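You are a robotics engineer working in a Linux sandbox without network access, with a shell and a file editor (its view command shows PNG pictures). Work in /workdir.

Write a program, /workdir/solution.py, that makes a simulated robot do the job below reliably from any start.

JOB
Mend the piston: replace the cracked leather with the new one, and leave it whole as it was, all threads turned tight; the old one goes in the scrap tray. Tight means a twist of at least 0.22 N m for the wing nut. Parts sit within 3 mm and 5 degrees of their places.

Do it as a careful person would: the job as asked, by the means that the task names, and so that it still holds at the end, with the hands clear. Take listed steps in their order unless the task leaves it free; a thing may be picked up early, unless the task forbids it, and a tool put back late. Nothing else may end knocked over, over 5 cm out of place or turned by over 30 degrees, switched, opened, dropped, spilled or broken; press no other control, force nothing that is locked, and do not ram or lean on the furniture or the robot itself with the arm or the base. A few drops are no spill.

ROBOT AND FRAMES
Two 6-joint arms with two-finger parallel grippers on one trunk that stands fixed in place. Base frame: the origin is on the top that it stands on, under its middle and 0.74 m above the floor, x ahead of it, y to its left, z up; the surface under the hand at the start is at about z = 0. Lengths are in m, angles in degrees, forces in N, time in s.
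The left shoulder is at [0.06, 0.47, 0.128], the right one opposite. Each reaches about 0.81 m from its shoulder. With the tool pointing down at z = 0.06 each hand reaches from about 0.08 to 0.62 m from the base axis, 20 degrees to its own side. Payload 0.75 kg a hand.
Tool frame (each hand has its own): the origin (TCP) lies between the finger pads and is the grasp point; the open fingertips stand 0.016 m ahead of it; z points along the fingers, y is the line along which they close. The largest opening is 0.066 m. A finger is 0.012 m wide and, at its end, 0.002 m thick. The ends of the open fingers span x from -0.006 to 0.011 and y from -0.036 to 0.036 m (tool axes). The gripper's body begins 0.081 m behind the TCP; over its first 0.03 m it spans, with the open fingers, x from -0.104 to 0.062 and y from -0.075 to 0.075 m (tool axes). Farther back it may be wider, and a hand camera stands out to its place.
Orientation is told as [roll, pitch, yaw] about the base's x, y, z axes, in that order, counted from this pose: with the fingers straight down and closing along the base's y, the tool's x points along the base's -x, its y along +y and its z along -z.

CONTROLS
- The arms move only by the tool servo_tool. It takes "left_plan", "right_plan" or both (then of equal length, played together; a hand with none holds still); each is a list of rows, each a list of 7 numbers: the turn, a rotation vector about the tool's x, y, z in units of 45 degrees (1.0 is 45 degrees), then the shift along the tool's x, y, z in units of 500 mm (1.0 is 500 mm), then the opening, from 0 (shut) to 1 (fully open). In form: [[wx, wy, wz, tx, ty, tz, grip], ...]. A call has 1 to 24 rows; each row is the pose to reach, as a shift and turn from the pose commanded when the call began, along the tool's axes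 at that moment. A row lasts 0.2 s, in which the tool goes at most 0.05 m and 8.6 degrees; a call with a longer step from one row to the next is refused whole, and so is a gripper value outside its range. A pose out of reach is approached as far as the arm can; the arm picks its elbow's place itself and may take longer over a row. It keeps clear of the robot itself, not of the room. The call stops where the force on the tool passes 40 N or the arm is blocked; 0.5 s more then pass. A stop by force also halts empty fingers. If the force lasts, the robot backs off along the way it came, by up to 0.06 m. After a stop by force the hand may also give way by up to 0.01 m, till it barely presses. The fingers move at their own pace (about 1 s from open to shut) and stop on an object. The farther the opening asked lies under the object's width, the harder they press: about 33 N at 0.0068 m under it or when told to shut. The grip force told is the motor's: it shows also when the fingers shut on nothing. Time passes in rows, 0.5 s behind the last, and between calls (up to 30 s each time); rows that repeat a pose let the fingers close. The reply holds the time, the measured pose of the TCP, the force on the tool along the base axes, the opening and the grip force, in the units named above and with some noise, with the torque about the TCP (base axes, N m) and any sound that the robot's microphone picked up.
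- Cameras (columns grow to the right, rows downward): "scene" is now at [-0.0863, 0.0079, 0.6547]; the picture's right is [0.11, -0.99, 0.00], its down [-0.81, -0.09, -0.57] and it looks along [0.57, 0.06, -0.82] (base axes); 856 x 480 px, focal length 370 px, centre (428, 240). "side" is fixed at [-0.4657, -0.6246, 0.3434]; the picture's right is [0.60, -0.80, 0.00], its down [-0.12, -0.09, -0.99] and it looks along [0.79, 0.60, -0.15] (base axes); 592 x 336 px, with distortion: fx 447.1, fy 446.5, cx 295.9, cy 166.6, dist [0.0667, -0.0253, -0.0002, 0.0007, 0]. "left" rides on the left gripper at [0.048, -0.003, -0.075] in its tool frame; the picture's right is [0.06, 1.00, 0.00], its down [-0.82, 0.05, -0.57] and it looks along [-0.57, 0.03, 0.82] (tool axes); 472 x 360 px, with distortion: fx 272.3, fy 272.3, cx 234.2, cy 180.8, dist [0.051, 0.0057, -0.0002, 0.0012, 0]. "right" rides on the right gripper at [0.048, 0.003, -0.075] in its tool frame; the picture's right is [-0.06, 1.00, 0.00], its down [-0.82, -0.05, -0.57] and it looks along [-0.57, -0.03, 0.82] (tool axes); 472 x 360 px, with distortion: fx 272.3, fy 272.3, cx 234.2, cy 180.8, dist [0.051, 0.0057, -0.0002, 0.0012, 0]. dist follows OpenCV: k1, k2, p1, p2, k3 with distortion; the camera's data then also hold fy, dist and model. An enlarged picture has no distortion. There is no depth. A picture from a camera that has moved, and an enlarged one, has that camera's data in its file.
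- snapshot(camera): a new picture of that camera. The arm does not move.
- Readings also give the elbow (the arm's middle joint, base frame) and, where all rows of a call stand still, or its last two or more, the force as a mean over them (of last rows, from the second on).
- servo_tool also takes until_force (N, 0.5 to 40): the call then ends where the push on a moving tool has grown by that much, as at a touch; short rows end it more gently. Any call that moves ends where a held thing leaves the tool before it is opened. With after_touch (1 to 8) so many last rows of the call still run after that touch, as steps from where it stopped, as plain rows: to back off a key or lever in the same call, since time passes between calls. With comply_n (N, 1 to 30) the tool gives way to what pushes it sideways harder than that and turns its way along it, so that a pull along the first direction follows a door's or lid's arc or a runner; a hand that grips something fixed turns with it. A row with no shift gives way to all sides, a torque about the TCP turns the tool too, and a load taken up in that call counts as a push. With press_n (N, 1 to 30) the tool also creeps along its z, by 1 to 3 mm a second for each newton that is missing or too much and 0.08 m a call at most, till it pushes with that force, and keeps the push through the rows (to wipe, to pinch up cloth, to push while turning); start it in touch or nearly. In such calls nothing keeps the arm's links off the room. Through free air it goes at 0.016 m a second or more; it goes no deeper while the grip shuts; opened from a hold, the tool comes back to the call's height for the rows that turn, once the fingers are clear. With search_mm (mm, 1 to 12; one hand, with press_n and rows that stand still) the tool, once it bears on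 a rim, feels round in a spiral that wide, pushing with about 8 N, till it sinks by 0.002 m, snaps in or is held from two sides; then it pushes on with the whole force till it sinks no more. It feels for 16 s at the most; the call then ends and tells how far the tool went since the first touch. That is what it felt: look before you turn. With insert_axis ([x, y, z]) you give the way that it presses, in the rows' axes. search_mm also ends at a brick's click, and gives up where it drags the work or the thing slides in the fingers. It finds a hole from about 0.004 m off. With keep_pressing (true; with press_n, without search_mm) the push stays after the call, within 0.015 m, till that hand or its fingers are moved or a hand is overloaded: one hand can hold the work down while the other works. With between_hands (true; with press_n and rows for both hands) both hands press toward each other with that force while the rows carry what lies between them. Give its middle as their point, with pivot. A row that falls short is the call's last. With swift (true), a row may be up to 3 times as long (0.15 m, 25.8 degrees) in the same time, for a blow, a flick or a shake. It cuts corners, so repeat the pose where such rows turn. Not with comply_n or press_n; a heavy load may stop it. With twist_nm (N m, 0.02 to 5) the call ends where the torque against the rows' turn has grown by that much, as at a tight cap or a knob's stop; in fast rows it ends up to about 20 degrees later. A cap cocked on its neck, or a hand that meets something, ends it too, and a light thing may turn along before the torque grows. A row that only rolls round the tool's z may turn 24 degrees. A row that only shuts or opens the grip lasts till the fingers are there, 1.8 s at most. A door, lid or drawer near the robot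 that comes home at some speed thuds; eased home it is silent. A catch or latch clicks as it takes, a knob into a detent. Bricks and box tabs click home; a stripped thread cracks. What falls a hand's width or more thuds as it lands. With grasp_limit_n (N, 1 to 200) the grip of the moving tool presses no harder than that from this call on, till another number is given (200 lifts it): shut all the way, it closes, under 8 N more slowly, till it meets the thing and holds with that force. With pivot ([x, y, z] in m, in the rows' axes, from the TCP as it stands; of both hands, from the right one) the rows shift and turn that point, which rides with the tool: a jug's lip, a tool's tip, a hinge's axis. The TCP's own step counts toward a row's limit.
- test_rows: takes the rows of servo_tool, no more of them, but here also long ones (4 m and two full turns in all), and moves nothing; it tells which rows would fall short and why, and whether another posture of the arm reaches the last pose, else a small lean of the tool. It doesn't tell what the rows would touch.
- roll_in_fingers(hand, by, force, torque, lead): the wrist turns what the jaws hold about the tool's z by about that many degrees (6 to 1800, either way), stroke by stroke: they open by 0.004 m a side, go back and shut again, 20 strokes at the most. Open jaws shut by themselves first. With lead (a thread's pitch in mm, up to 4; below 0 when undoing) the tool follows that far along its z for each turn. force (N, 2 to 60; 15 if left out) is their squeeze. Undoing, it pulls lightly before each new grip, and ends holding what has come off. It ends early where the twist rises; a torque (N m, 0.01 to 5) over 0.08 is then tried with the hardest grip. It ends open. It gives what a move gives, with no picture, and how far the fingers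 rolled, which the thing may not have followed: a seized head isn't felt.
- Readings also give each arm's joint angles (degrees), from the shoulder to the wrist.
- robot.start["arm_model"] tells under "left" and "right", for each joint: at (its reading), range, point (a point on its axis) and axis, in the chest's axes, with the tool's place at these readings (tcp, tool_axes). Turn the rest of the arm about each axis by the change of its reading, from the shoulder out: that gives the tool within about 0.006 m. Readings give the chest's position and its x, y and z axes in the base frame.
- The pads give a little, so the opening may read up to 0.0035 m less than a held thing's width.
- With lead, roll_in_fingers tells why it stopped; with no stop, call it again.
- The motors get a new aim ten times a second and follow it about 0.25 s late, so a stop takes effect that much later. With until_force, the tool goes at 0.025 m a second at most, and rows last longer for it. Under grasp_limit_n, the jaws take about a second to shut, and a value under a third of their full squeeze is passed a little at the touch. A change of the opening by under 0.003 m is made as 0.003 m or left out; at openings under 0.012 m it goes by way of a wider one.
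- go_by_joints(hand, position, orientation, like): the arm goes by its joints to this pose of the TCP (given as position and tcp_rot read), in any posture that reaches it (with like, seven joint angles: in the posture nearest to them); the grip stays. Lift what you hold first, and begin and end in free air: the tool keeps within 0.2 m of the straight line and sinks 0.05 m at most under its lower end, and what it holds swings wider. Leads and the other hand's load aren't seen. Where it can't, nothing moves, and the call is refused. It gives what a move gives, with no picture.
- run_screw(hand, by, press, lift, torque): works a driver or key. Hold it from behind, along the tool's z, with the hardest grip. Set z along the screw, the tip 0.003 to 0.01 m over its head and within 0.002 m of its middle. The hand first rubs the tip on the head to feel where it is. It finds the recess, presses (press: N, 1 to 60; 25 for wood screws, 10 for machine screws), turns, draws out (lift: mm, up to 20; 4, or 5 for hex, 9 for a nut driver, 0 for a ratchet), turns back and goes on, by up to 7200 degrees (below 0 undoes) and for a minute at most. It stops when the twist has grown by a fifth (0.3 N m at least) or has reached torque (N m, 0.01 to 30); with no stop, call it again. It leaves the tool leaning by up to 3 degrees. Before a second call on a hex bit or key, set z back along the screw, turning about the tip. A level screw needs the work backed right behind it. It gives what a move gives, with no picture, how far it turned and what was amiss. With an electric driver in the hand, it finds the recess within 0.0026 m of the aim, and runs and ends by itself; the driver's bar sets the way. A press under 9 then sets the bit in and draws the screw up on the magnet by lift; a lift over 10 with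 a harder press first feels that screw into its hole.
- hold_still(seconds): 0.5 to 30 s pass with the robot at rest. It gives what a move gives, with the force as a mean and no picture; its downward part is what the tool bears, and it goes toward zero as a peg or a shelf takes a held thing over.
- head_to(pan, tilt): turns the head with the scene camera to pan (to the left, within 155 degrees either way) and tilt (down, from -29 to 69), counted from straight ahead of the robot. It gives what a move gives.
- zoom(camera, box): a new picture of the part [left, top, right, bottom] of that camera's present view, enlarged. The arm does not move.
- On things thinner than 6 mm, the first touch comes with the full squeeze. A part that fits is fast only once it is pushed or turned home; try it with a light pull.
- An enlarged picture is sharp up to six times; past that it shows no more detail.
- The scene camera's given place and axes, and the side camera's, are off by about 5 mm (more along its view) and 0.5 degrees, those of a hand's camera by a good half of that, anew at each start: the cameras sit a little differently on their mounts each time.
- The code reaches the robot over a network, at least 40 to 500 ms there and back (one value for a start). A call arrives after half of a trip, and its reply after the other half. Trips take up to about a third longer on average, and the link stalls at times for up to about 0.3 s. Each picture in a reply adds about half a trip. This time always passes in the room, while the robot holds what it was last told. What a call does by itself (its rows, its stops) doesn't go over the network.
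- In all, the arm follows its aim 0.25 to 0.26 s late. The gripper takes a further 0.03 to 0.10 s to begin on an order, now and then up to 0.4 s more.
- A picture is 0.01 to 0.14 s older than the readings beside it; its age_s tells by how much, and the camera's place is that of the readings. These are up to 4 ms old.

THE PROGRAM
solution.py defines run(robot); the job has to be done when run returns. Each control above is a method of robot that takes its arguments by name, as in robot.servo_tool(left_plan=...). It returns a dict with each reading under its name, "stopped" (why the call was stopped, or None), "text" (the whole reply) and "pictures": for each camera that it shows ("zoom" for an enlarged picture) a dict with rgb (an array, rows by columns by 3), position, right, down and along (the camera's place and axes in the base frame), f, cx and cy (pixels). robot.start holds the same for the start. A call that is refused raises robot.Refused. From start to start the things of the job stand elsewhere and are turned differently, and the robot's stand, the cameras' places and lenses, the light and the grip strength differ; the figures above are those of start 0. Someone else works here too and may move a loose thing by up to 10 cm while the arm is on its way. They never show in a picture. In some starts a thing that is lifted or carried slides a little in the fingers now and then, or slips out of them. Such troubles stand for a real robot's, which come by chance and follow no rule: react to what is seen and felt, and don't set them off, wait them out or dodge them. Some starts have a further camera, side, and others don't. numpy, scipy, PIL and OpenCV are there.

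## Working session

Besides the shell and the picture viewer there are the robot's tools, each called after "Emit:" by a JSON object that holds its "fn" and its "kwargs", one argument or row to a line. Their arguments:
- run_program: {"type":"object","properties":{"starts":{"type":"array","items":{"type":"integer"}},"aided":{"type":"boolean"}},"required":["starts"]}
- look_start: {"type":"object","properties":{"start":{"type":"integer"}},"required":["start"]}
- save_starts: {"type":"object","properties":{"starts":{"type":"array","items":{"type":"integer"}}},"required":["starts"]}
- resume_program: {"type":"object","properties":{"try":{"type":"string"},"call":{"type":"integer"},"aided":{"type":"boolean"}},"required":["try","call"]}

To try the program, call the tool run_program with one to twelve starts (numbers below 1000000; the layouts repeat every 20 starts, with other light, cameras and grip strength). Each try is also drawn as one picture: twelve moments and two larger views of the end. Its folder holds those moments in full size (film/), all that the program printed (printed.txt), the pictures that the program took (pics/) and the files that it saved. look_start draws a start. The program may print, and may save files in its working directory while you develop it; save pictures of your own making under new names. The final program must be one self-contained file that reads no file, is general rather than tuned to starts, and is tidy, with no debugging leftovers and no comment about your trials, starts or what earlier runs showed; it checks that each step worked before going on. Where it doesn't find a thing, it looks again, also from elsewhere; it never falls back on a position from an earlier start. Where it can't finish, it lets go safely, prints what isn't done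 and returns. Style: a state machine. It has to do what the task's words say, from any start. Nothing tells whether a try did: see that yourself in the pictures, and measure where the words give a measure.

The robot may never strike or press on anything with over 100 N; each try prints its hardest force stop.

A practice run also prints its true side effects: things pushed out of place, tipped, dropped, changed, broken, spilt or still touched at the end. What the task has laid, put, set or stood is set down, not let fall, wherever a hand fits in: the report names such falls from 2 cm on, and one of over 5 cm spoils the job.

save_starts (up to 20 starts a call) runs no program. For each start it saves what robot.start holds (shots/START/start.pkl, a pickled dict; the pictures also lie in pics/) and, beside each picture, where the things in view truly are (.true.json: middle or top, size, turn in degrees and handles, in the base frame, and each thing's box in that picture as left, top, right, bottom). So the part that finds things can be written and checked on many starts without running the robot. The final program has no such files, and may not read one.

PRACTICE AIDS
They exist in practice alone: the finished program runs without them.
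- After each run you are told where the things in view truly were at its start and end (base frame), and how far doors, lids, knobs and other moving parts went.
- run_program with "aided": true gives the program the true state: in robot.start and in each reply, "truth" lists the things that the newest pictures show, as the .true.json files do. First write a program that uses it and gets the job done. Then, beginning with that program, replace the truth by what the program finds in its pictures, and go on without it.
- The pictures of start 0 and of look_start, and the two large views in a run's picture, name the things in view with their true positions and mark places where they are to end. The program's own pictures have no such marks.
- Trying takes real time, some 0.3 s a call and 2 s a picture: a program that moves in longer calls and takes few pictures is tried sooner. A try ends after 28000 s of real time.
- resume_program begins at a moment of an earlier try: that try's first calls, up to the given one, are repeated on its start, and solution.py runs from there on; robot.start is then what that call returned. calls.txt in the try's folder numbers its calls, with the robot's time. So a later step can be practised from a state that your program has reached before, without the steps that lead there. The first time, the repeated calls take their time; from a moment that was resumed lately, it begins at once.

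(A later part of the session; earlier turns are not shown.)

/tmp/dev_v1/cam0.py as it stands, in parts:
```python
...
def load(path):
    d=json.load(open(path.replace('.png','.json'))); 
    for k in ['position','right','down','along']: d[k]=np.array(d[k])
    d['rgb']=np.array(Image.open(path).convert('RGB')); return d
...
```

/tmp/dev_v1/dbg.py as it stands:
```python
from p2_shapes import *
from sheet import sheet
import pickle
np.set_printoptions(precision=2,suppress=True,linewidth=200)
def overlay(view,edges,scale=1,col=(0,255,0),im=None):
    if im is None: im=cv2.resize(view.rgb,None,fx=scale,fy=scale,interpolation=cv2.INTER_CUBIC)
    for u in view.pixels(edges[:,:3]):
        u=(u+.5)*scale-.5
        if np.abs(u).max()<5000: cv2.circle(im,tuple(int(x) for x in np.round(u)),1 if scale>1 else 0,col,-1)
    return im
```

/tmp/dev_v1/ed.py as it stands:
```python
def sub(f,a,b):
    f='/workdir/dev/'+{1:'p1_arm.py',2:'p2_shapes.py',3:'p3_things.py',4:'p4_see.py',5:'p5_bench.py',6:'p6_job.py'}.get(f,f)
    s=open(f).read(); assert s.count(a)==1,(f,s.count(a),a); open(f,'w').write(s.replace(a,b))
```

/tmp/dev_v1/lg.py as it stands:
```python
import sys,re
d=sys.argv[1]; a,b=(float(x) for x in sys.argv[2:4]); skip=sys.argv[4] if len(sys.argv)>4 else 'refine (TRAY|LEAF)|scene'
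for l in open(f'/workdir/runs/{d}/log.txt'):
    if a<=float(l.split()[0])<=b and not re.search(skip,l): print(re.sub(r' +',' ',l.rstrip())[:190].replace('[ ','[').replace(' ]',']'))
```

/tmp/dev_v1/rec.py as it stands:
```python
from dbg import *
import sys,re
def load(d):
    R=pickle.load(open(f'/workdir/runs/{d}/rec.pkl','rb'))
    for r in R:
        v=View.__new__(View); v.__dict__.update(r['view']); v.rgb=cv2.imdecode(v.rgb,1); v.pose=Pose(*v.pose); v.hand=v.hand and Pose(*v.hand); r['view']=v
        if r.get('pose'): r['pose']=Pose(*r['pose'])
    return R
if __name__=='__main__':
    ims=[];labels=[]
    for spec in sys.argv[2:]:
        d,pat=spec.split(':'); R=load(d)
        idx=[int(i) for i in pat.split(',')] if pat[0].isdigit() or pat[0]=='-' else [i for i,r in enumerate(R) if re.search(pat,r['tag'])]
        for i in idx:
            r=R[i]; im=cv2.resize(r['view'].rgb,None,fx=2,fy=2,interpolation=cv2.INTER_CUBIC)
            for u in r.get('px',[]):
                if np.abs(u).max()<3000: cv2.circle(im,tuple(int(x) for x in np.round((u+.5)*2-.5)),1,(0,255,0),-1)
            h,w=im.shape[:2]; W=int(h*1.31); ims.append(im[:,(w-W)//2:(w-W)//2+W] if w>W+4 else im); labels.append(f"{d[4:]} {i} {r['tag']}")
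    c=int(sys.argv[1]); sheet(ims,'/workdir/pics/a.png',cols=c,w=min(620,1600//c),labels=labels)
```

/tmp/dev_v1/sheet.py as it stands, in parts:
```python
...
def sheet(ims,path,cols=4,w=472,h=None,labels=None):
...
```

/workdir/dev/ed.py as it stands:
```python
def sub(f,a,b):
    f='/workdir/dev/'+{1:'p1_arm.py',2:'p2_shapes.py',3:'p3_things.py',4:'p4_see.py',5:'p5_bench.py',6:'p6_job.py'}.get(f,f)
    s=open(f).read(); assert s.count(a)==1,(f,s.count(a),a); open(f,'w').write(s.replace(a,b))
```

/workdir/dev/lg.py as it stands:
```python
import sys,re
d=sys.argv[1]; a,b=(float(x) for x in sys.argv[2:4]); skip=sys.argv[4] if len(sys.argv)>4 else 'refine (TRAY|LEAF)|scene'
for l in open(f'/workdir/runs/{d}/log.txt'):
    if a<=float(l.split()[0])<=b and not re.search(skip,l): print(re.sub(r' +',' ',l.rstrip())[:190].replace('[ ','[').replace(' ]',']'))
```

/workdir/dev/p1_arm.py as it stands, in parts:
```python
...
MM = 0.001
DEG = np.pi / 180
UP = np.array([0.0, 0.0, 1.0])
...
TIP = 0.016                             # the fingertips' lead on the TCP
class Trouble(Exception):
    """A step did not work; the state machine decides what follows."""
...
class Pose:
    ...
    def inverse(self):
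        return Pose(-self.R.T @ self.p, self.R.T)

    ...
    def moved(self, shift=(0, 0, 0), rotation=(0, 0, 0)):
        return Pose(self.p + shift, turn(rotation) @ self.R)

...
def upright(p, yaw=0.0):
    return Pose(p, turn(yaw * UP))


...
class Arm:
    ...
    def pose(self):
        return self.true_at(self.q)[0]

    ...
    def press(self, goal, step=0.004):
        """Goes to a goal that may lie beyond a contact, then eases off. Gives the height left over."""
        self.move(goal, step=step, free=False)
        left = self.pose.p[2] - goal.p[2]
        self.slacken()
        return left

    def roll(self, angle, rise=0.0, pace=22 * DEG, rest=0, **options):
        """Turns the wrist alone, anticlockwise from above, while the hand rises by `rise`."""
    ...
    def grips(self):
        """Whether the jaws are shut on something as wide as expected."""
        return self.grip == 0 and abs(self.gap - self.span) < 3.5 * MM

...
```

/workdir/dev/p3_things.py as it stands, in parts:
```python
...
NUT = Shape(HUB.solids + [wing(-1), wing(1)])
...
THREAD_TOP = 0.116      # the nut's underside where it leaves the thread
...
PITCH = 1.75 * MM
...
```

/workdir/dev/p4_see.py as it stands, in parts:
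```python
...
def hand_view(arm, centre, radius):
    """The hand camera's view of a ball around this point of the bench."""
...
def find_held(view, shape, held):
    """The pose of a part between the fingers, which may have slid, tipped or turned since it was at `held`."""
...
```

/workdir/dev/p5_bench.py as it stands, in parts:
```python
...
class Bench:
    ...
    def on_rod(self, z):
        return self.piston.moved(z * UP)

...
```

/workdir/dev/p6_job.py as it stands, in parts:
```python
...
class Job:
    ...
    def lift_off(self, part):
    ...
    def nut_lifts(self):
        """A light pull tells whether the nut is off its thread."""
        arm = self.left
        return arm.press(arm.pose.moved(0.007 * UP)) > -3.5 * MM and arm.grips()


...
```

```bash
cd /workdir/dev; python3 lg.py 018_start39 0 330 | cut -c1-170; echo; python3 lg.py 018_start32 30 200 | cut -c1-170
```

```text
0 SURVEY call 0 [None, None] 4 cpu 0
13 #0 piston wide [3.4 0.4 -5.3] [0.2 0.1 -0.1] 948 0.75
13 UNSCREW call 11 [None, None] 4 cpu 10
42 #2 tips [1.7 1.6 1.] 0.95
42 #3 piston wide [-6.6 10.5 -5.] [1.6 0.9 -3.9] 925 0.72
42 #4 piston [-0.1 -0.2 -0.] [-0.1 -0. -0.1] 928 0.74
50 #5 piston [2.2 1.1 0.3] [0. -0.4 -0.1] 912 0.69
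53 #6 piston [-1.5 1.1 0.2] [0.4 0.6 0.1] 891 0.68
58 #7 piston [-0. 0.3 0.1] [-0. 0. 0.] 892 0.71
58 #7 refine NUT [324.3 47.4 106.2] -0.1 0.79
58 #7 refine NUT [324.4 47.5 106.6] -0.1 0.79
58 #7 refine NUT [324.4 47.6 106.7] -0.1 0.79
70 shut left [323.9 47.2 125.5] yaw -90 lean 0.1 q6 -37 0.0231
72 roll 127 [324. 46.4 126.] q6 89.4 Tz -0.04 0.0231
77 #8 refine NUT [324.9 47. 106.7] 126.2 0.79
77 #8 refine NUT [325. 47.1 106.9] 126.2 0.79
77 #8 refine NUT [324.8 47. 106.6] 145.5 0.48
82 shut left [324.9 47.6 127.6] yaw -144 lean 0.4 q6 -91 0.0231
85 roll 181 [323.6 46.1 128.5] q6 89.1 Tz -0.02 0.0231
93 shut left [324.9 47.7 126.4] yaw -143 lean 0.0 q6 -89 0.0231
96 roll 179 [323.5 46. 127.3] q6 89.5 Tz -0.05 0.0231
102 shut left [325.2 47.6 128.] yaw -143 lean 0.2 q6 -90 0.0231
105 roll 180 [323.3 45.8 128.4] q6 89.0 Tz -0.05 0.0231
112 shut left [325.2 47.8 129.1] yaw -143 lean 0.3 q6 -90 0.0231
115 roll 180 [323.2 45.9 129.8] q6 88.9 Tz -0.01 0.0231
126 shut left [324.3 46.7 130.4] yaw -143 lean 0.0 q6 -90 0.0231
129 roll 180 [324. 46.4 131.1] q6 89.2 Tz 0.00 0.0231
135 shut left [324.4 47.1 131.2] yaw -143 lean 0.2 q6 -90 0.0231
138 roll 180 [323.9 46.5 132.] q6 89.3 Tz -0.05 0.0231
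144 shut left [324. 46.8 132.5] yaw -143 lean 0.3 q6 -90 0.0231
147 roll 180 [324.5 46.7 133.5] q6 88.9 Tz -0.04 0.0231
156 shut left [324.6 47.4 132.9] yaw -143 lean 0.2 q6 -90 0.0231
158 roll 180 [323.3 46.2 133.7] q6 89.4 Tz -0.04 0.0231
165 shut left [324.5 47.2 133.3] yaw -143 lean 0.4 q6 -90 0.0231
168 roll 180 [323.7 46.2 134.4] q6 89.2 Tz -0.07 0.0231
177 shut left [324.4 47.2 134.] yaw -143 lean 0.1 q6 -90 0.0231
180 roll 180 [323.8 46.4 134.8] q6 89.4 Tz -0.04 0.0231
187 shut left [324.2 47.1 135.6] yaw -143 lean 0.2 q6 -90 0.0231
190 roll 180 [324.1 46.5 136.5] q6 89.6 Tz -0.05 0.0231
194 press left [324.1 46.6 140.8] left -2.7 F [3. -3.7 0.6]
196 !! left call 86 ['stopped in row 6 (left hand): the held thing left the tool; the commanded pose is now the measured one'] gap 0.0
196 TROUBLE Trouble('the wing nut has left the left hand') call 86 ['unscrew:1148', 'lift_off:1490', 'move:289', 'follow:267']
196 RECOVER call 86 ['wing nut', None] 3 cpu 14
197 shut left [323.9 46.4 157.7] yaw 36 lean 0.8 q6 89 0.0
199 SURVEY call 88 [None, None] 3 cpu 14
206 #9 piston [-0.4 -0. 0.5] [0.2 0.2 -0.] 798 0.73
206 #10 piston [-0.4 -0.1 0.6] [0.1 0.2 -0.] 950 0.64
206 #11 piston [-0.2 -0. 0.3] [0.2 0.1 -0.] 940 0.65
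206 #12 piston [-0.6 -0.1 0.8] [0.2 0.2 -0.] 936 0.65
206 #13 piston [-0.3 -0. 0.4] [0.2 0.2 -0.] 944 0.77
206 UNSCREW call 95 [None, None] 4 cpu 18
223 #15 piston [-0.1 -0.2 0.1] [0. -0. -0.1] 862 0.65
223 #15 refine NUT [324.3 47.5 116.2] 125.7 0.81
223 #15 refine NUT [324.2 47.4 115.9] 125.7 0.81
223 #15 refine NUT [324.2 47.3 115.7] 125.7 0.8
239 shut left [324.2 47.4 135.6] yaw -144 lean 0.1 q6 -91 0.0231
242 press left [324.5 47.3 140.5] left -2.1 F [-2.4 2.7 -3.2]
244 !! left call 109 ['stopped in row 6 (left hand): the held thing left the tool; the commanded pose is now the measured one'] gap 0.0
244 TROUBLE Trouble('the wing nut has left the left hand') call 109 ['unscrew:1148', 'lift_off:1490', 'move:289', 'follow:267']
244 RECOVER call 109 ['wing nut', None] 3 cpu 19
246 shut left [325.2 48.5 155.3] yaw -145 lean 0.6 q6 -91 0.0
250 SURVEY call 112 [None, None] 3 cpu 19
258 #16 piston [-0.4 -0. 0.5] [0.2 0.2 -0.] 798 0.73
258 #17 piston [-0.5 -0.1 0.6] [0.2 0.2 -0.] 950 0.63
258 #18 piston [-0.2 -0. 0.3] [0.2 0.1 -0.] 940 0.65
258 #19 piston [-0.5 -0. 0.7] [0.2 0.2 0.] 936 0.65
258 #20 piston [-0.3 -0. 0.5] [0.2 0.2 0.] 944 0.77
258 UNSCREW call 119 [None, None] 4 cpu 23
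275 #22 piston [0.1 -0.2 -0.1] [-0. -0. 0.1] 853 0.66
275 #22 refine NUT [324.2 47.5 116.3] 125.5 0.83
275 #22 refine NUT [324.2 47.4 116.] 125.5 0.82
275 #22 refine NUT [324.2 47.3 115.8] 125.5 0.82
290 shut left [323.7 47.2 135.3] yaw -144 lean 0.1 q6 -91 0.0231
293 press left [324. 46.9 141.4] left -0.9 F [-0.6 1.8 -1.7]
295 !! left call 132 ['stopped in row 6 (left hand): the held thing left the tool; the commanded pose is now the measured one'] gap 0.0
295 TROUBLE Trouble('the wing nut has left the left hand') call 132 ['unscrew:1148', 'lift_off:1490', 'move:289', 'follow:267']
295 RECOVER call 132 ['wing nut', None] 3 cpu 25
297 shut left [323.6 48.6 156.2] yaw -145 lean 0.7 q6 -91 0.0
300 SURVEY call 135 [None, None] 3 cpu 25
308 #23 piston [-0.3 -0. 0.5] [0.2 0.2 -0.] 798 0.72
308 #24 piston [-0.4 -0.1 0.6] [0.2 0.2 -0.] 950 0.63
308 #25 piston [-0.1 -0. 0.2] [0.2 0.1 -0.] 940 0.65
308 #26 piston [-0.5 -0. 0.7] [0.2 0.2 -0.] 936 0.65
308 #27 piston [-0.3 -0. 0.4] [0.2 0.2 -0.] 944 0.76
308 UNSCREW call 142 [None, None] 4 cpu 28
325 #29 piston [0. 0.3 -0.2] [0. -0. 0.] 856 0.67
325 #29 refine NUT [324.3 47.4 116.3] 125.5 0.81
325 #29 refine NUT [324.2 47.3 116.] 125.5 0.79
325 #29 refine NUT [324.2 47.2 115.9] 125.5 0.78

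32 #5 piston [-1.4 1.6 -0.1] [-0.3 0.4 0.1] 892 0.69
34 #6 piston [0.1 -2.3 0.1] [-0.1 -0.4 -0.4] 885 0.65
37 #7 piston [0.1 -0.2 0.1] [-0. -0. 0.1] 878 0.69
37 #7 refine NUT [216.4 148.9 106.2] 0.4 0.8
37 #7 refine NUT [216.4 149. 106.4] 0.4 0.8
37 #7 refine NUT [216.4 149. 106.5] 0.4 0.8
48 shut left [215.8 149. 125.9] yaw -89 lean 0.1 q6 -25 0.0231
50 roll 115 [218.2 150.3 126.4] q6 88.8 Tz -0.11 0.0231
54 #8 refine NUT [216.3 149.5 106.6] 114.7 0.78
54 #8 refine NUT [216.4 149.6 106.9] 114.7 0.78
54 #8 refine NUT [216.3 149.5 106.7] 132.7 0.52
57 shut left [216.6 151. 126.3] yaw -156 lean 0.7 q6 -91 0.0231
60 roll 181 [217.1 149.7 127.3] q6 89.1 Tz -0.07 0.0231
66 shut left [215.6 150.6 126.7] yaw -154 lean 0.6 q6 -89 0.0231
68 roll 179 [218. 150. 127.2] q6 89.3 Tz -0.05 0.0231
74 shut left [215.1 150.4 127.3] yaw -155 lean 0.4 q6 -90 0.0231
76 roll 180 [218.3 150.4 128.3] q6 89.0 Tz -0.05 0.0231
81 shut left [215.2 150.3 128.9] yaw -155 lean 0.5 q6 -90 0.0231
84 roll 180 [218.4 150.2 129.5] q6 89.0 Tz -0.11 0.0231
89 shut left [215.3 150.5 129.7] yaw -155 lean 0.4 q6 -90 0.0231
91 roll 180 [218.1 150. 130.4] q6 88.9 Tz -0.11 0.0231
96 shut left [214.7 150.4 130.5] yaw -155 lean 0.5 q6 -90 0.0231
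99 roll 180 [218.6 150.3 131.2] q6 89.5 Tz -0.10 0.0231
104 shut left [215.7 150.8 131.6] yaw -155 lean 0.4 q6 -90 0.0231
107 roll 180 [217.7 150.1 132.2] q6 89.0 Tz -0.09 0.0231
112 shut left [215.5 150.6 132.7] yaw -155 lean 0.4 q6 -90 0.0231
114 roll 180 [218. 150.3 133.4] q6 89.1 Tz -0.09 0.0231
120 shut left [215.2 150.4 133.8] yaw -155 lean 0.4 q6 -90 0.0231
122 roll 180 [218.2 150.1 134.4] q6 89.1 Tz -0.08 0.0231
127 shut left [216.3 151. 134.8] yaw -155 lean 0.4 q6 -90 0.0231
130 roll 180 [216.9 149.6 135.6] q6 89.4 Tz -0.05 0.0231
135 shut left [215.3 150.4 135.6] yaw -155 lean 0.4 q6 -90 0.0231
138 roll 180 [218. 150. 136.4] q6 88.7 Tz -0.09 0.0231
140 press left [218. 150.1 136.5] left -6.8 F [2.4 -3.4 6.1]
146 shut left [215.7 150.5 135.4] yaw -156 lean 0.5 q6 -90 0.0231
149 roll 180 [217.5 149.5 135.9] q6 89.4 Tz -0.01 0.0231
151 press left [217. 147.8 141.5] left -1.6 F [1.4 -0.9 -0.4]
153 #9 held NUT [1.4 0.1 21.6] d [1.1 0.1 2.1] [0.1 -0.6 0.9] 0.74
153 PARK call 87 ['wing nut', None] 3 cpu 16
153 #10 held NUT [1.3 0.2 21.7] d [-0.1 0. 0.1] [-0.1 -0.1 -0.] 0.76
161 #11 held NUT [1. 0.1 24.2] d [-0.3 -0. 2.5] [0.1 -0.5 -0.4] 0.82
169 press left [91.1 164.8 -0.1] left 3.7 F [0.2 1.2 -4.]
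172 TAKE_OFF call 96 [None, None] 3 cpu 18
178 #12 piston [0. 0.6 -0.1] [0.1 0. 0.4] 741 0.76
189 shut left [216.4 149.5 111.1] yaw -4 lean 0.1 q6 61 0.0389
192 #13 held WEIGHT [0.2 0.1 18.6] d [0.2 0.1 -0.4] [-0.2 0.1 -0.4] 0.83
192 PARK call 108 ['weight', None] 2 cpu 19
192 #14 held WEIGHT [0.1 0.1 18.7] d [-0. -0. 0.] [0. -0. -1.1] 0.83
197 #15 held WEIGHT [-0. 0.1 18.8] d [-0.1 -0. 0.1] [0.2 -0.3 0.3] 0.85
```

```bash
cd /workdir/dev; python3 lg.py 017_start21 150 260 | cut -c1-200 | grep -v "#.* piston"; grep -c . ../runs/017_start21/log.txt; cat t_plan.py dbg.py | head -120
```

```text
151 roll 180 [323.3 49.4 134.4] q6 89.3 Tz -0.06 0.0232
157 shut left [324.6 50.6 135.] yaw -149 lean 0.2 q6 -90 0.0232
160 roll 180 [323.8 49.8 135.9] q6 88.9 Tz -0.04 0.0232
169 shut left [325.2 50.7 136.] yaw -149 lean 0.4 q6 -89 0.0232
172 roll 179 [323.6 49.3 136.7] q6 89.0 Tz -0.02 0.0232
174 press left [324. 48.7 143.1] left 0.4 F [-3.6 5. -3.7]
177 !! left call 94 ['stopped in row 7 (left hand): the held thing left the tool; the commanded pose is now the measured one'] gap 0.0
177 TROUBLE Trouble('the wing nut has left the left hand') call 94 ['unscrew:1150', 'lift_off:1484', 'move:288', 'follow:266']
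177 RECOVER call 94 ['wing nut', None] 3 cpu 14
178 shut left [323.5 50.3 155.4] yaw 29 lean 0.7 q6 89 0.0
181 SURVEY call 97 [None, None] 3 cpu 14
187 UNSCREW call 104 [None, None] 4 cpu 19
201 #15 refine NUT [325. 49.7 115.9] 120.2 0.83
201 #15 refine NUT [325. 49.6 115.8] 120.2 0.82
201 #15 refine NUT [325. 49.6 115.7] 120.2 0.82
213 shut left [324.6 50.6 133.7] yaw -150 lean 0.2 q6 -90 0.023
214 !! left call 115 ['stopped in row 6 (left hand): the arm was blocked; the commanded pose is now the measured one'] gap 0.0232
214 roll 180 [323.9 49.4 134.] q6 -34.5 Tz -0.11 0.0232
217 press left [325.4 50. 141.] left 0.7 F [-2.5 3.8 -3.7]
219 #16 held NUT [-0.2 -0.1 17.8] d [-0.1 -0.1 -1.7] [0.1 -1.4 0.6] 0.5
219 PARK call 119 ['wing nut', None] 3 cpu 21
219 #17 held NUT [0.1 -0.1 17.8] d [0.2 0. -0.1] [-0.2 0.7 0.6] 0.51
225 #18 held NUT [-0.2 -0.1 17.8] d [-0.3 0. 0.] [-0.1 -0.7 -2.3] 0.49
235 unsettled left [-1.1 -0.9 -0.3] [0.4 -0.8] [1. 0.9]
239 press left [225.2 165.2 0.4] left 4.4 F [-0.8 2.7 -2.1]
242 TAKE_OFF call 133 [None, None] 3 cpu 21
247
import sys,time,io,contextlib,traceback
from p6_job import *
import p6_job as J
from layouts import *
np.set_printoptions(precision=3,suppress=True,linewidth=200)
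class Rob:
    class Refused(Exception): pass
W={}
def follow(self,path,free):
    b=W['job'].bench; pts=hull(self,self.gap); W['last']=self.load or W.get('last')
    for q in path:
        p=self.true_at(q)[0]
        if norm((p.p-b.piston.p)[:2])>.02:
            c=b.clearance(p.out(pts),W.get('but') or W['last'])
            if c<W['clear'][0]: W['clear']=(round(float(c),4),W['state'],self.side,p.p)
    self.q=path[-1].copy(); self.aim=self.q.copy()
def roll(self,angle,rise=0,pace=0,rest=0,**o):
    self.q=self.q+np.r_[0,0,0,0,0,self.sense*angle]; self.torque=np.array([0,0,.6 if W['job'].bench.nut_height<=.1061 and angle<=0 else 0.])
def jaws(self,o): self.grip=float(np.clip(o/OPEN,0,1)); self.gap=o or self.span
Arm.follow=follow; Arm.roll=roll; Arm.jaws=jaws; Arm.slacken=lambda s:None
Arm.grips=lambda s:s.grip==0
def press(self,goal,step=0):
    self.move(goal); return .004
Arm.press=press
class Sim(Job):
    def try_sight(s,arm,spread=None): return [0.]*6
    def calibrate(s,arm):
        p=s.bench.piston; yaw=arm.bearing(p.p); s.bench.travel(arm,arm.within_reach(pointing_down(upright(p.p,yaw).out([-.05,0,.21]),yaw))); arm.calibrated=True
    def look_in_hand(s,arm): return True
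    def see_nut(s): return upright(s.bench.on_rod(s.bench.nut_height).p,W['nutyaw'])
    def nut_lifts(s): return True
    def still_there(s,arm,part,stance):
        W['but']=part
        if stance.cost>0: W['notes'].append(f'{part.name[:3]}{arm.side[0]}:{stance.cost*1e3:.0f}')
        return True
    def see_tray(s,arm): pass
    def fetch(s):
        b=s.bench; part=b.old if not b.in_tray(b.old.pose) else b.mended[len(b.stack)]
        if W['shove'] and part.name not in W['shoved']:
            W['shoved'].append(part.name); rng=W['rng']
            for _ in range(200):
                a=rng.uniform(0,7); p=part.pose.moved(rng.uniform(.04,.1)*np.array([np.cos(a),np.sin(a),0]),rng.uniform(-.3,.3)*UP)
                if b.clearance((p.p+.01*UP)[None],part)>part.radius+.001 and not np.all(np.abs(b.tray.into(p.p)[:2])<[.07,.055]) and p.p[0]>0: part.pose=p; break
        W['part']=part
        return Job.fetch(s)
def sim(n,seed):
    r=Rob(); r.start=start(n); T=layout(n); job=Sim(r); b=job.bench; rng=np.random.default_rng(seed)
    W.clear(); W.update(job=job,clear=(1,),notes=[],shove=seed>0,shoved=[],rng=rng,nutyaw=rng.uniform(0,3.14))
    b.piston=upright([*T['wing nut']['centre'][:2],0]); b.tray=upright([*T['scrap tray']['centre'][:2],0],T['scrap tray']['yaw']*DEG)
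    if 'piston leaflet' in T:
        t=T['piston leaflet']; y=(t['yaw']+90)*DEG; b.leaflet=upright([*t['centre'][:2],0],y)*Pose([-.096,0,0])
    b.new.pose=upright([*T['new leather']['centre'][:2],0]); job.lookout.survey=lambda c:None
    J.hand_view=lambda *a:type('V',(),{'screens':[]}); J.matches=lambda v,s,g,*a:[(1,b.tray)]; J.refine=lambda v,s,p,*a:(p,1.)
    state=job.survey; k=0; t0=time.time()
    try:
        while state:
            W['state']=state.__name__; W['but']=None; state=state(); k+=1; assert k<90,'loop'
        res='ok' if not job.undone() else str(job.undone())
    except Exception as e: res=f"FAIL {W['state']} {e!r} {[x.name for x in traceback.extract_tb(e.__traceback__)][1:]} {W.get('part') and W['part'].pose and W['part'].pose.p} piston {b.piston.p}"
    return res,k,W['clear'],sorted(set(W['notes'])),round(time.time()-t0)
if __name__=='__main__':
    for seed in eval(sys.argv[2]):
        for n in eval(sys.argv[1]):
            r=sim(n,seed*100+n if seed else 0)
            if seed==0 or r[0]!='ok' or r[2][0]<.001: print(n,seed,*r,flush=True)
from p6_job import *
from sheet import sheet
import pickle
np.set_printoptions(precision=2,suppress=True,linewidth=200)
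def overlay(view,edges,scale=1,col=(0,255,0),im=None):
    if im is None: im=cv2.resize(view.rgb,None,fx=scale,fy=scale,interpolation=cv2.INTER_CUBIC)
    for u in view.pixels(edges[:,:3]):
        u=(u+.5)*scale-.5
        if np.abs(u).max()<5000: cv2.circle(im,tuple(int(x) for x in np.round(u)),1 if scale>1 else 0,col,-1)
    return im
```

```bash
cd /workdir/dev; for i in 1 2 3 4 5 6; do cp p${i}_*.py p${i}_old.txt; done
python3 - <<'E'
from ed import sub
sub(6,'''        loose = bench.nut_height > THREAD_TOP - MM and self.nut_lifts()
        for stroke in range(24):
            if loose:
                self.lift_off(bench.nut)
                return self.deliver
            if stroke:
                self.regrip_nut(-np.pi, look=stroke == 1)
            angle = 90 * DEG - arm.q[5]
            arm.roll(angle, PITCH * angle / (2 * np.pi))
            bench.nut_height += PITCH * angle / (2 * np.pi)
            loose = bench.nut_height > THREAD_TOP + 0.25 * MM and self.nut_lifts()
        raise Trouble("the wing nut does not come off")
''','''        for stroke in range(24):
            stopped = self.turn_nut(90 * DEG, 22 * DEG, 0.3 if bench.nut_height > bench.nut.seat + PITCH else 1.0)
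            if bench.nut_height > THREAD_TOP + 0.5 * PITCH and self.nut_lifts():
                self.lift_off(bench.nut)
                return self.deliver
            self.regrip_nut(-np.pi * (arm.q[5] > 20 * DEG), look=stroke == 0 or stopped)
        raise Trouble("the wing nut does not come off")
''')
sub(6,'''            before = arm.q[5]
            angle = -90 * DEG - before
            near = bench.nut_height < bench.nut.seat + PITCH
            stopped = arm.roll(angle, PITCH * angle / (2 * np.pi), (11 if near else 22) * DEG, twist_nm=0.2)
            bench.nut_height = max(bench.nut.seat, bench.nut_height + PITCH * (arm.q[5] - before) / (2 * np.pi))
            if stopped or arm.torque[2] > 0.25:
''','''            near = bench.nut_height < bench.nut.seat + PITCH
            if self.turn_nut(-90 * DEG, (11 if near else 22) * DEG, 0.2) or arm.torque[2] > 0.25:
''')
sub(6,'''    def regrip_nut(self, back, look):
''','''    def turn_nut(self, until, pace, twist):
        """Turns the nut until the wrist is at this angle, following the thread. Tells whether a twist stopped it."""
        bench, arm = self.bench, self.left
        before = arm.q[5]
        stopped = arm.roll(until - before, PITCH * (until - before) / (2 * np.pi), pace, twist_nm=twist)
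        bench.nut_height = max(bench.nut.seat, bench.nut_height + PITCH * (arm.q[5] - before) / (2 * np.pi))
        return bool(stopped)

    def regrip_nut(self, back, look):
''')
sub(6,'''        """A light pull tells whether the nut is off its thread."""
        arm = self.left
        return arm.press(arm.pose.moved(0.007 * UP)) > -3.5 * MM and arm.grips()
''','''        """Whether the nut is off its thread: it is seen to come along with a light pull."""
        arm = self.left
        held = arm.pose.inverse() * self.nut_in_fingers()
        arm.press(arm.pose.moved(0.007 * UP))
        held, borne = find_held(hand_view(arm, self.bench.on_rod(0.135).p, 0.038), NUT, held)
        return arm.grips() and borne > 0.4 and (arm.pose * held).p[2] > THREAD_TOP + 2.5 * MM

    def nut_in_fingers(self):
        hand = self.left.pose
        return upright(hand.p - (self.bench.nut.grip + TIP) * UP, hand.yaw + 90 * DEG)
''')
sub(6,'''        at = bench.on_rod(part.seat)
        if part is bench.nut:
            at = upright(arm.pose.p - (part.grip + TIP) * UP, arm.pose.yaw + 90 * DEG)
''','''        at = self.nut_in_fingers() if part is bench.nut else bench.on_rod(part.seat)
''')
sub(6,'''        bench.nut_height = float(np.clip(pose.p[2], bench.nut.seat, THREAD_TOP))
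        return pose
''','''        if abs(pose.p[2] - min(bench.nut_height, THREAD_TOP)) > 1.5 * MM:
            bench.nut_height = float(np.clip(pose.p[2], bench.nut.seat, THREAD_TOP))
        return pose
''')
E
python3 lg.py 018_start33 160 200 | cut -c1-200; cat ../runs/018_start33/calls.txt | sed -n 95,104p | cut -c1-200
```

```text
171 shut left [313.4 45.6 133.6] yaw -146 lean 0.2 q6 -90 0.0232
173 roll 180 [314.7 45.4 134.3] q6 89.1 Tz -0.04 0.0232
179 shut left [314.1 46.1 135.] yaw -146 lean 0.2 q6 -90 0.0232
181 roll 180 [314.2 45. 135.5] q6 89.1 Tz 0.02 0.0232
184 press left [314.3 44.6 142.1] left -0.7 F [-2.6 2.4 -2.8]
186 #9 held NUT [-1. 0.1 19.4] d [-0.9 0.1 -0.1] [0.5 -0.6 -91.6] 0.65
186 PARK call 98 ['wing nut', None] 3 cpu 16
186 #10 held NUT [-0.9 0.2 19.3] d [0.1 0. -0.1] [0.7 -0.4 -84.2] 0.76
192 !! left call 100 ['heard: thud', 'stopped in row 8 (left hand): the held thing left the tool; the commanded pose is now the measured one'] gap 0.0
192 TROUBLE Trouble('the wing nut has left the left hand') call 100 ['park:1175', 'set_down:1499', 'travel:970', 'move:289', 'follow:267']
192 RECOVER call 100 ['wing nut', None] 3 cpu 17
193 shut left [312.2 145.4 112.2] yaw -6 lean 0.9 q6 42 0.0
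195 SURVEY call 102 [None, None] 3 cpu 17
200 #11 piston [-0.3 0. 0.4] [-0.4 0.2 0.] 797 0.83
200 #12 piston [-0.4 -0. 0.5] [-0.4 0.2 -0.] 949 0.64
200 #13 piston [-0.3 0. 0.3] [-0.4 0.2 0.] 939 0.64
200 #14 piston [-0.4 -0. 0.5] [-0.4 0.2 -0.] 936 0.63
200 #15 piston [-0.4 -0. 0.6] [-0.4 0.2 -0.] 941 0.65
200 TROUBLE Trouble('not found: wing nut') call 146 ['survey:1119', 'survey:1014']
200 RECOVER call 146 [None, None] 3 cpu 37
200 SURVEY call 146 [None, None] 3 cpu 37
200 #45 piston [-0.1 0. 0.2] [-0.4 0.2 0.] 797 0.82
200 #46 piston [-0.2 -0. 0.4] [-0.4 0.2 0.] 949 0.64
200 #47 piston [-0.1 0. 0.2] [-0.4 0.2 0.] 939 0.64
200 #48 piston [-0.2 0. 0.3] [-0.4 0.2 0.] 936 0.63
200 #49 piston [-0.3 -0. 0.5] [-0.4 0.2 0.] 942 0.64
200 TROUBLE Trouble('not found: wing nut') call 190 ['survey:1119', 'survey:1014']
200 RECOVER call 190 [None, None] 3 cpu 57
200 SURVEY call 190 [None, None] 3 cpu 57
200 #79 piston [-0.2 -0. 0.3] [-0.4 0.2 -0.] 797 0.82
200 #80 piston [-0.2 -0. 0.2] [-0.4 0.2 -0.] 949 0.64
200 #81 piston [-0.1 -0. 0.1] [-0.4 0.2 -0.] 939 0.64
200 #82 piston [-0.2 -0. 0.2] [-0.4 0.2 -0.] 936 0.63
200 #83 piston [-0.2 -0. 0.3] [-0.4 0.3 -0.] 942 0.64
200 TROUBLE Trouble('not found: wing nut') call 234 ['survey:1119', 'survey:1014']
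200 RECOVER call 234 [None, None] 3 cpu 78
200 SURVEY call 234 [None, None] 3 cpu 78
200 #113 piston [0. -0. 0.] [-0.4 0.2 0.] 797 0.83
200 #114 piston [-0. -0.1 0.2] [-0.4 0.2 0.] 949 0.65
200 #115 piston [0.1 -0. 0.] [-0.4 0.2 0.] 939 0.64
200 #116 piston [-0. -0. 0.1] [-0.4 0.2 0.] 936 0.64
200 #117 piston [-0. -0. 0.1] [-0.4 0.2 0.] 941 0.65
200 TROUBLE Trouble('not found: wing nut') call 278 ['survey:1119', 'survey:1014']
200 RECOVER call 278 [None, None] 3 cpu 98
200 SURVEY call 278 [None, None] 3 cpu 98
200 #147 piston [-0.1 -0.1 0.1] [-0.4 0.2 -0.] 797 0.84
200 #148 piston [-0.3 -0.1 0.3] [-0.5 0.2 -0.] 949 0.66
200 #149 piston [-0.1 -0.1 0.1] [-0.4 0.2 -0.] 939 0.65
200 #150 piston [-0.1 -0.1 0.1] [-0.4 0.2 -0.] 936 0.64
200 #151 piston [-0.3 -0.1 0.4] [-0.5 0.2 -0.] 941 0.65
200 TROUBLE Trouble('not found: wing nut') call 322 ['survey:1119', 'survey:1014']
200 RECOVER call 322 [None, None] 3 cpu 119
200 SURVEY call 322 [None, None] 3 cpu 119
200 #181 piston [-0.1 -0. 0.1] [-0.4 0.2 -0.] 797 0.82
200 #182 piston [-0.2 -0. 0.3] [-0.4 0.2 -0.] 949 0.63
200 #183 piston [-0.1 -0. 0.2] [-0.4 0.2 0.] 939 0.63
200 #184 piston [-0.2 -0. 0.3] [-0.4 0.2 -0.] 936 0.62
200 #185 piston [-0.2 -0.1 0.3] [-0.4 0.2 -0.] 942 0.63
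200 TROUBLE Trouble('not found: wing nut') call 366 ['survey:1119', 'survey:1014']
200 RECOVER call 366 [None, None] 3 cpu 139
200 SURVEY call 366 [None, None] 3 cpu 139
200 #215 piston [-0.3 -0. 0.4] [-0.4 0.2 -0.] 797 0.83
200 #216 piston [-0.3 -0. 0.5] [-0.4 0.2 -0.] 949 0.64
200 #217 piston [-0.3 -0. 0.4] [-0.4 0.2 -0.] 939 0.65
200 #218 piston [-0.3 -0. 0.5] [-0.4 0.2 -0.] 936 0.63
200 #219 piston [-0.3 -0. 0.4] [-0.4 0.2 -0.] 942 0.65
200 TROUBLE Trouble('not found: wing nut') call 410 ['survey:1119', 'survey:1014']
200 RECOVER call 410 [None, None] 3 cpu 160
200 SURVEY call 410 [None, None] 3 cpu 160
200 #249 piston [-0.2 -0.1 0.2] [-0.4 0.2 -0.] 797 0.83
200 #250 piston [-0.4 -0.1 0.5] [-0.5 0.2 -0.] 949 0.65
200 #251 piston [-0.3 -0.1 0.4] [-0.4 0.2 -0.] 939 0.66
200 #252 piston [-0.4 -0.1 0.5] [-0.4 0.2 -0.] 936 0.64
200 #253 piston [-0.4 -0.1 0.5] [-0.4 0.2 -0.] 941 0.65
200 TROUBLE Trouble('not found: wing nut') call 454 ['survey:1119', 'survey:1014']
200 RECOVER call 454 [None, None] 3 cpu 181
200 SURVEY call 454 [None, None] 3 cpu 181
200 #283 piston [-0. 0. 0.] [-0.4 0.2 0.] 797 0.82
200 #284 piston [-0.1 0. 0.2] [-0.4 0.3 0.] 949 0.64
200 #285 piston [0. 0. 0.] [-0.4 0.2 0.] 939 0.64
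200 #286 piston [-0.1 0. 0.1] [-0.4 0.3 0.] 936 0.63
200 #287 piston [-0.2 0. 0.2] [-0.4 0.3 0.] 942 0.63
200 TROUBLE Trouble('not found: wing nut') call 498 ['survey:1119', 'survey:1014']
200 RECOVER call 498 [None, None] 3 cpu 201
200 SURVEY call 498 [None, None] 3 cpu 201
200 #317 piston [-0. 0. 0.] [-0.4 0.2 0.] 797 0.81
200 #318 piston [-0.1 0. 0.2] [-0.4 0.2 0.] 949 0.63
200 #319 piston [-0.1 0. 0.1] [-0.4 0.2 0.] 939 0.63
200 #320 piston [-0.1 0. 0.1] [-0.4 0.2 0.] 936 0.62
200 #321 piston [-0.2 0. 0.3] [-0.4 0.3 0.] 942 0.64
200 TROUBLE Trouble('not found: wing nut') call 542 ['survey:1119', 'survey:1014']
200 RECOVER call 542 [None, None] 3 cpu 221
200 SURVEY call 542 [None, None] 3 cpu 221
200 #351 piston [-0. -0. 0.2] [-0.4 0.2 0.] 797 0.83
200 #352 piston [-0.1 -0. 0.3] [-0.4 0.2 0.] 949 0.65
200 #353 piston [-0. -0. 0.2] [-0.4 0.2 0.] 939 0.65
200 #354 piston [-0.1 -0. 0.3] [-0.4 0.2 0.] 936 0.64
200 #355 piston [-0.2 -0. 0.4] [-0.4 0.2 0.] 942 0.65
200 TROUBLE Trouble('not found: wing nut') call 586 ['survey:1119', 'survey:1014']
200 RECOVER call 586 [None, None] 3 cpu 241
200 SURVEY call 586 [None, None] 3 cpu 241
200 #385 piston [-0. 0.1 0.1] [-0.4 0.2 0.] 797 0.83
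200 #386 piston [-0.1 0. 0.2] [-0.4 0.2 0.] 949 0.64
200 #387 piston [-0.1 0.1 0.2] [-0.4 0.2 0.] 939 0.64
200 #388 piston [-0.1 0.1 0.2] [-0.4 0.2 0.] 936 0.63
200 #389 piston [-0.1 0.1 0.3] [-0.4 0.2 0.] 942 0.64
200 TROUBLE Trouble('not found: wing nut') call 630 ['survey:1119', 'survey:1014']
200 RECOVER call 630 [None, None] 3 cpu 259
200 SURVEY call 630 [None, None] 3 cpu 259
200 #419 piston [-0.3 -0.1 0.3] [-0.4 0.2 -0.] 797 0.82
200 #420 piston [-0.4 -0.1 0.5] [-0.5 0.2 -0.1] 949 0.64
200 #421 piston [-0.4 -0.1 0.5] [-0.5 0.2 -0.] 939 0.63
200 #422 piston [-0.4 -0.1 0.4] [-0.5 0.2 -0.] 936 0.63
200 #423 piston [-0.4 -0.1 0.5] [-0.4 0.3 -0.] 941 0.64
200 TROUBLE Trouble('not found: wing nut') call 674 ['survey:1119', 'survey:1014']
200 RECOVER call 674 [None, None] 3 cpu 278
200 SURVEY call 674 [None, None] 3 cpu 278
200 #453 piston [-0.2 -0. 0.4] [-0.4 0.2 -0.] 797 0.83
200 #454 piston [-0.2 -0. 0.4] [-0.4 0.2 -0.] 949 0.64
200 #455 piston [-0.2 -0. 0.3] [-0.4 0.2 -0.] 939 0.64
200 #456 piston [-0.3 -0. 0.4] [-0.5 0.2 -0.] 936 0.63
200 #457 piston [-0.3 -0.1 0.6] [-0.5 0.2 -0.] 942 0.65
200 TROUBLE Trouble('not found: wing nut') call 718 ['survey:1119', 'survey:1014']
200 GIVE_UP call 718 [None, None] 3 cpu 297
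95 183.2 s servo_tool
96 184.1 s servo_tool
97 186.2 s servo_tool
98 186.4 s zoom
99 188.1 s zoom
100 192.4 s servo_tool
101 193.3 s servo_tool
102 194.6 s servo_tool
103 200.3 s servo_tool
104 200.5 s snapshot
```

```bash
cd /workdir/dev; cat t_look.py | head -50; cat sheet.py layouts.py; python3 - <<'E'
import pickle,cv2,numpy as np
from sheet import sheet
ims=[]
for run,after in (('018_start33',102),('018_start37',315)):
    C=pickle.load(open(f'/workdir/runs/{run}/calls.pkl','rb'))
    idx=[i for i,c in enumerate(C) if c[0]=='snapshot']
    a=idx[0]; b=[i for i in idx if i>after][0]
    print(run,idx[:8],a,b)
    for i in (a,b): ims.append(cv2.imdecode(C[i][2]['pictures']['scene']['rgb'],1))
sheet(ims,'/workdir/pics/a.png',cols=2,w=800)
E
```

```text
from rec import *
ims=[]
for d,p in (('018_start33',(.297,.166,.012)),('018_start37',(.29,.155,.012))):
    C=pickle.load(open(f'/workdir/runs/{d}/calls.pkl','rb')); best=None; wide=None
    for i,(n,k,r) in enumerate(C):
        if n=='zoom' and k['camera']=='scene' and i>len(C)-200:
            pic=r['pictures']['zoom']; v=View({**pic,'rgb':cv2.imdecode(pic['rgb'],1)},camera_pose(pic)); u=v.pixels(np.array(p))
            if v.shows(u,80):
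                if best is None or v.f>best[0].f: best=(v,u)
                if wide is None or (v.f<wide.f and v.pose.R[1,2]**2<.01): wide=v
    v,u=best; u=u.astype(int); ims+=[wide.rgb[:,100:756],v.rgb[max(0,u[1]-90):u[1]+90,max(0,u[0]-123):u[0]+123]]
sheet(ims,'/workdir/pics/a.png',cols=2,w=620)
import numpy as np, cv2
from PIL import Image
def sheet(ims,path,cols=4,w=472,h=None,labels=None):
    h=h or int(round(w*ims[0].shape[0]/ims[0].shape[1]))
    rows=(len(ims)+cols-1)//cols
    W=np.zeros((rows*h,cols*w,3),np.uint8)
    for j,im in enumerate(ims):
        s=min(w/im.shape[1],h/im.shape[0])
        t=cv2.resize(im,(int(im.shape[1]*s),int(im.shape[0]*s)),interpolation=cv2.INTER_AREA if s<1 else cv2.INTER_CUBIC)
        t=np.ascontiguousarray(t)
        if labels is not None: cv2.putText(t,str(labels[j]),(3,14),cv2.FONT_HERSHEY_SIMPLEX,0.45,(0,255,255),1)
        W[(j//cols)*h:(j//cols)*h+t.shape[0],(j%cols)*w:(j%cols)*w+t.shape[1]]=t
    Image.fromarray(W).save(path)
import json,glob,pickle,numpy as np
def layout(n):
    T={}
    for f in sorted(glob.glob(f'/workdir/shots/{n}/pics/*.true.json')):
        J=json.load(open(f)); J=J if isinstance(J,list) else J.get('things',J)
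        T.update({t['name']:{'centre':t.get('top'),**t} for t in J if 'centre' in t or t['name'] not in T})
    return T
def start(n): return pickle.load(open(f'/workdir/shots/{n}/start.pkl','rb'))
018_start33 [5, 8, 104, 106, 118, 128, 138, 148] 5 104
018_start37 [5, 8, 189, 239, 241, 318, 320, 332] 5 318
```

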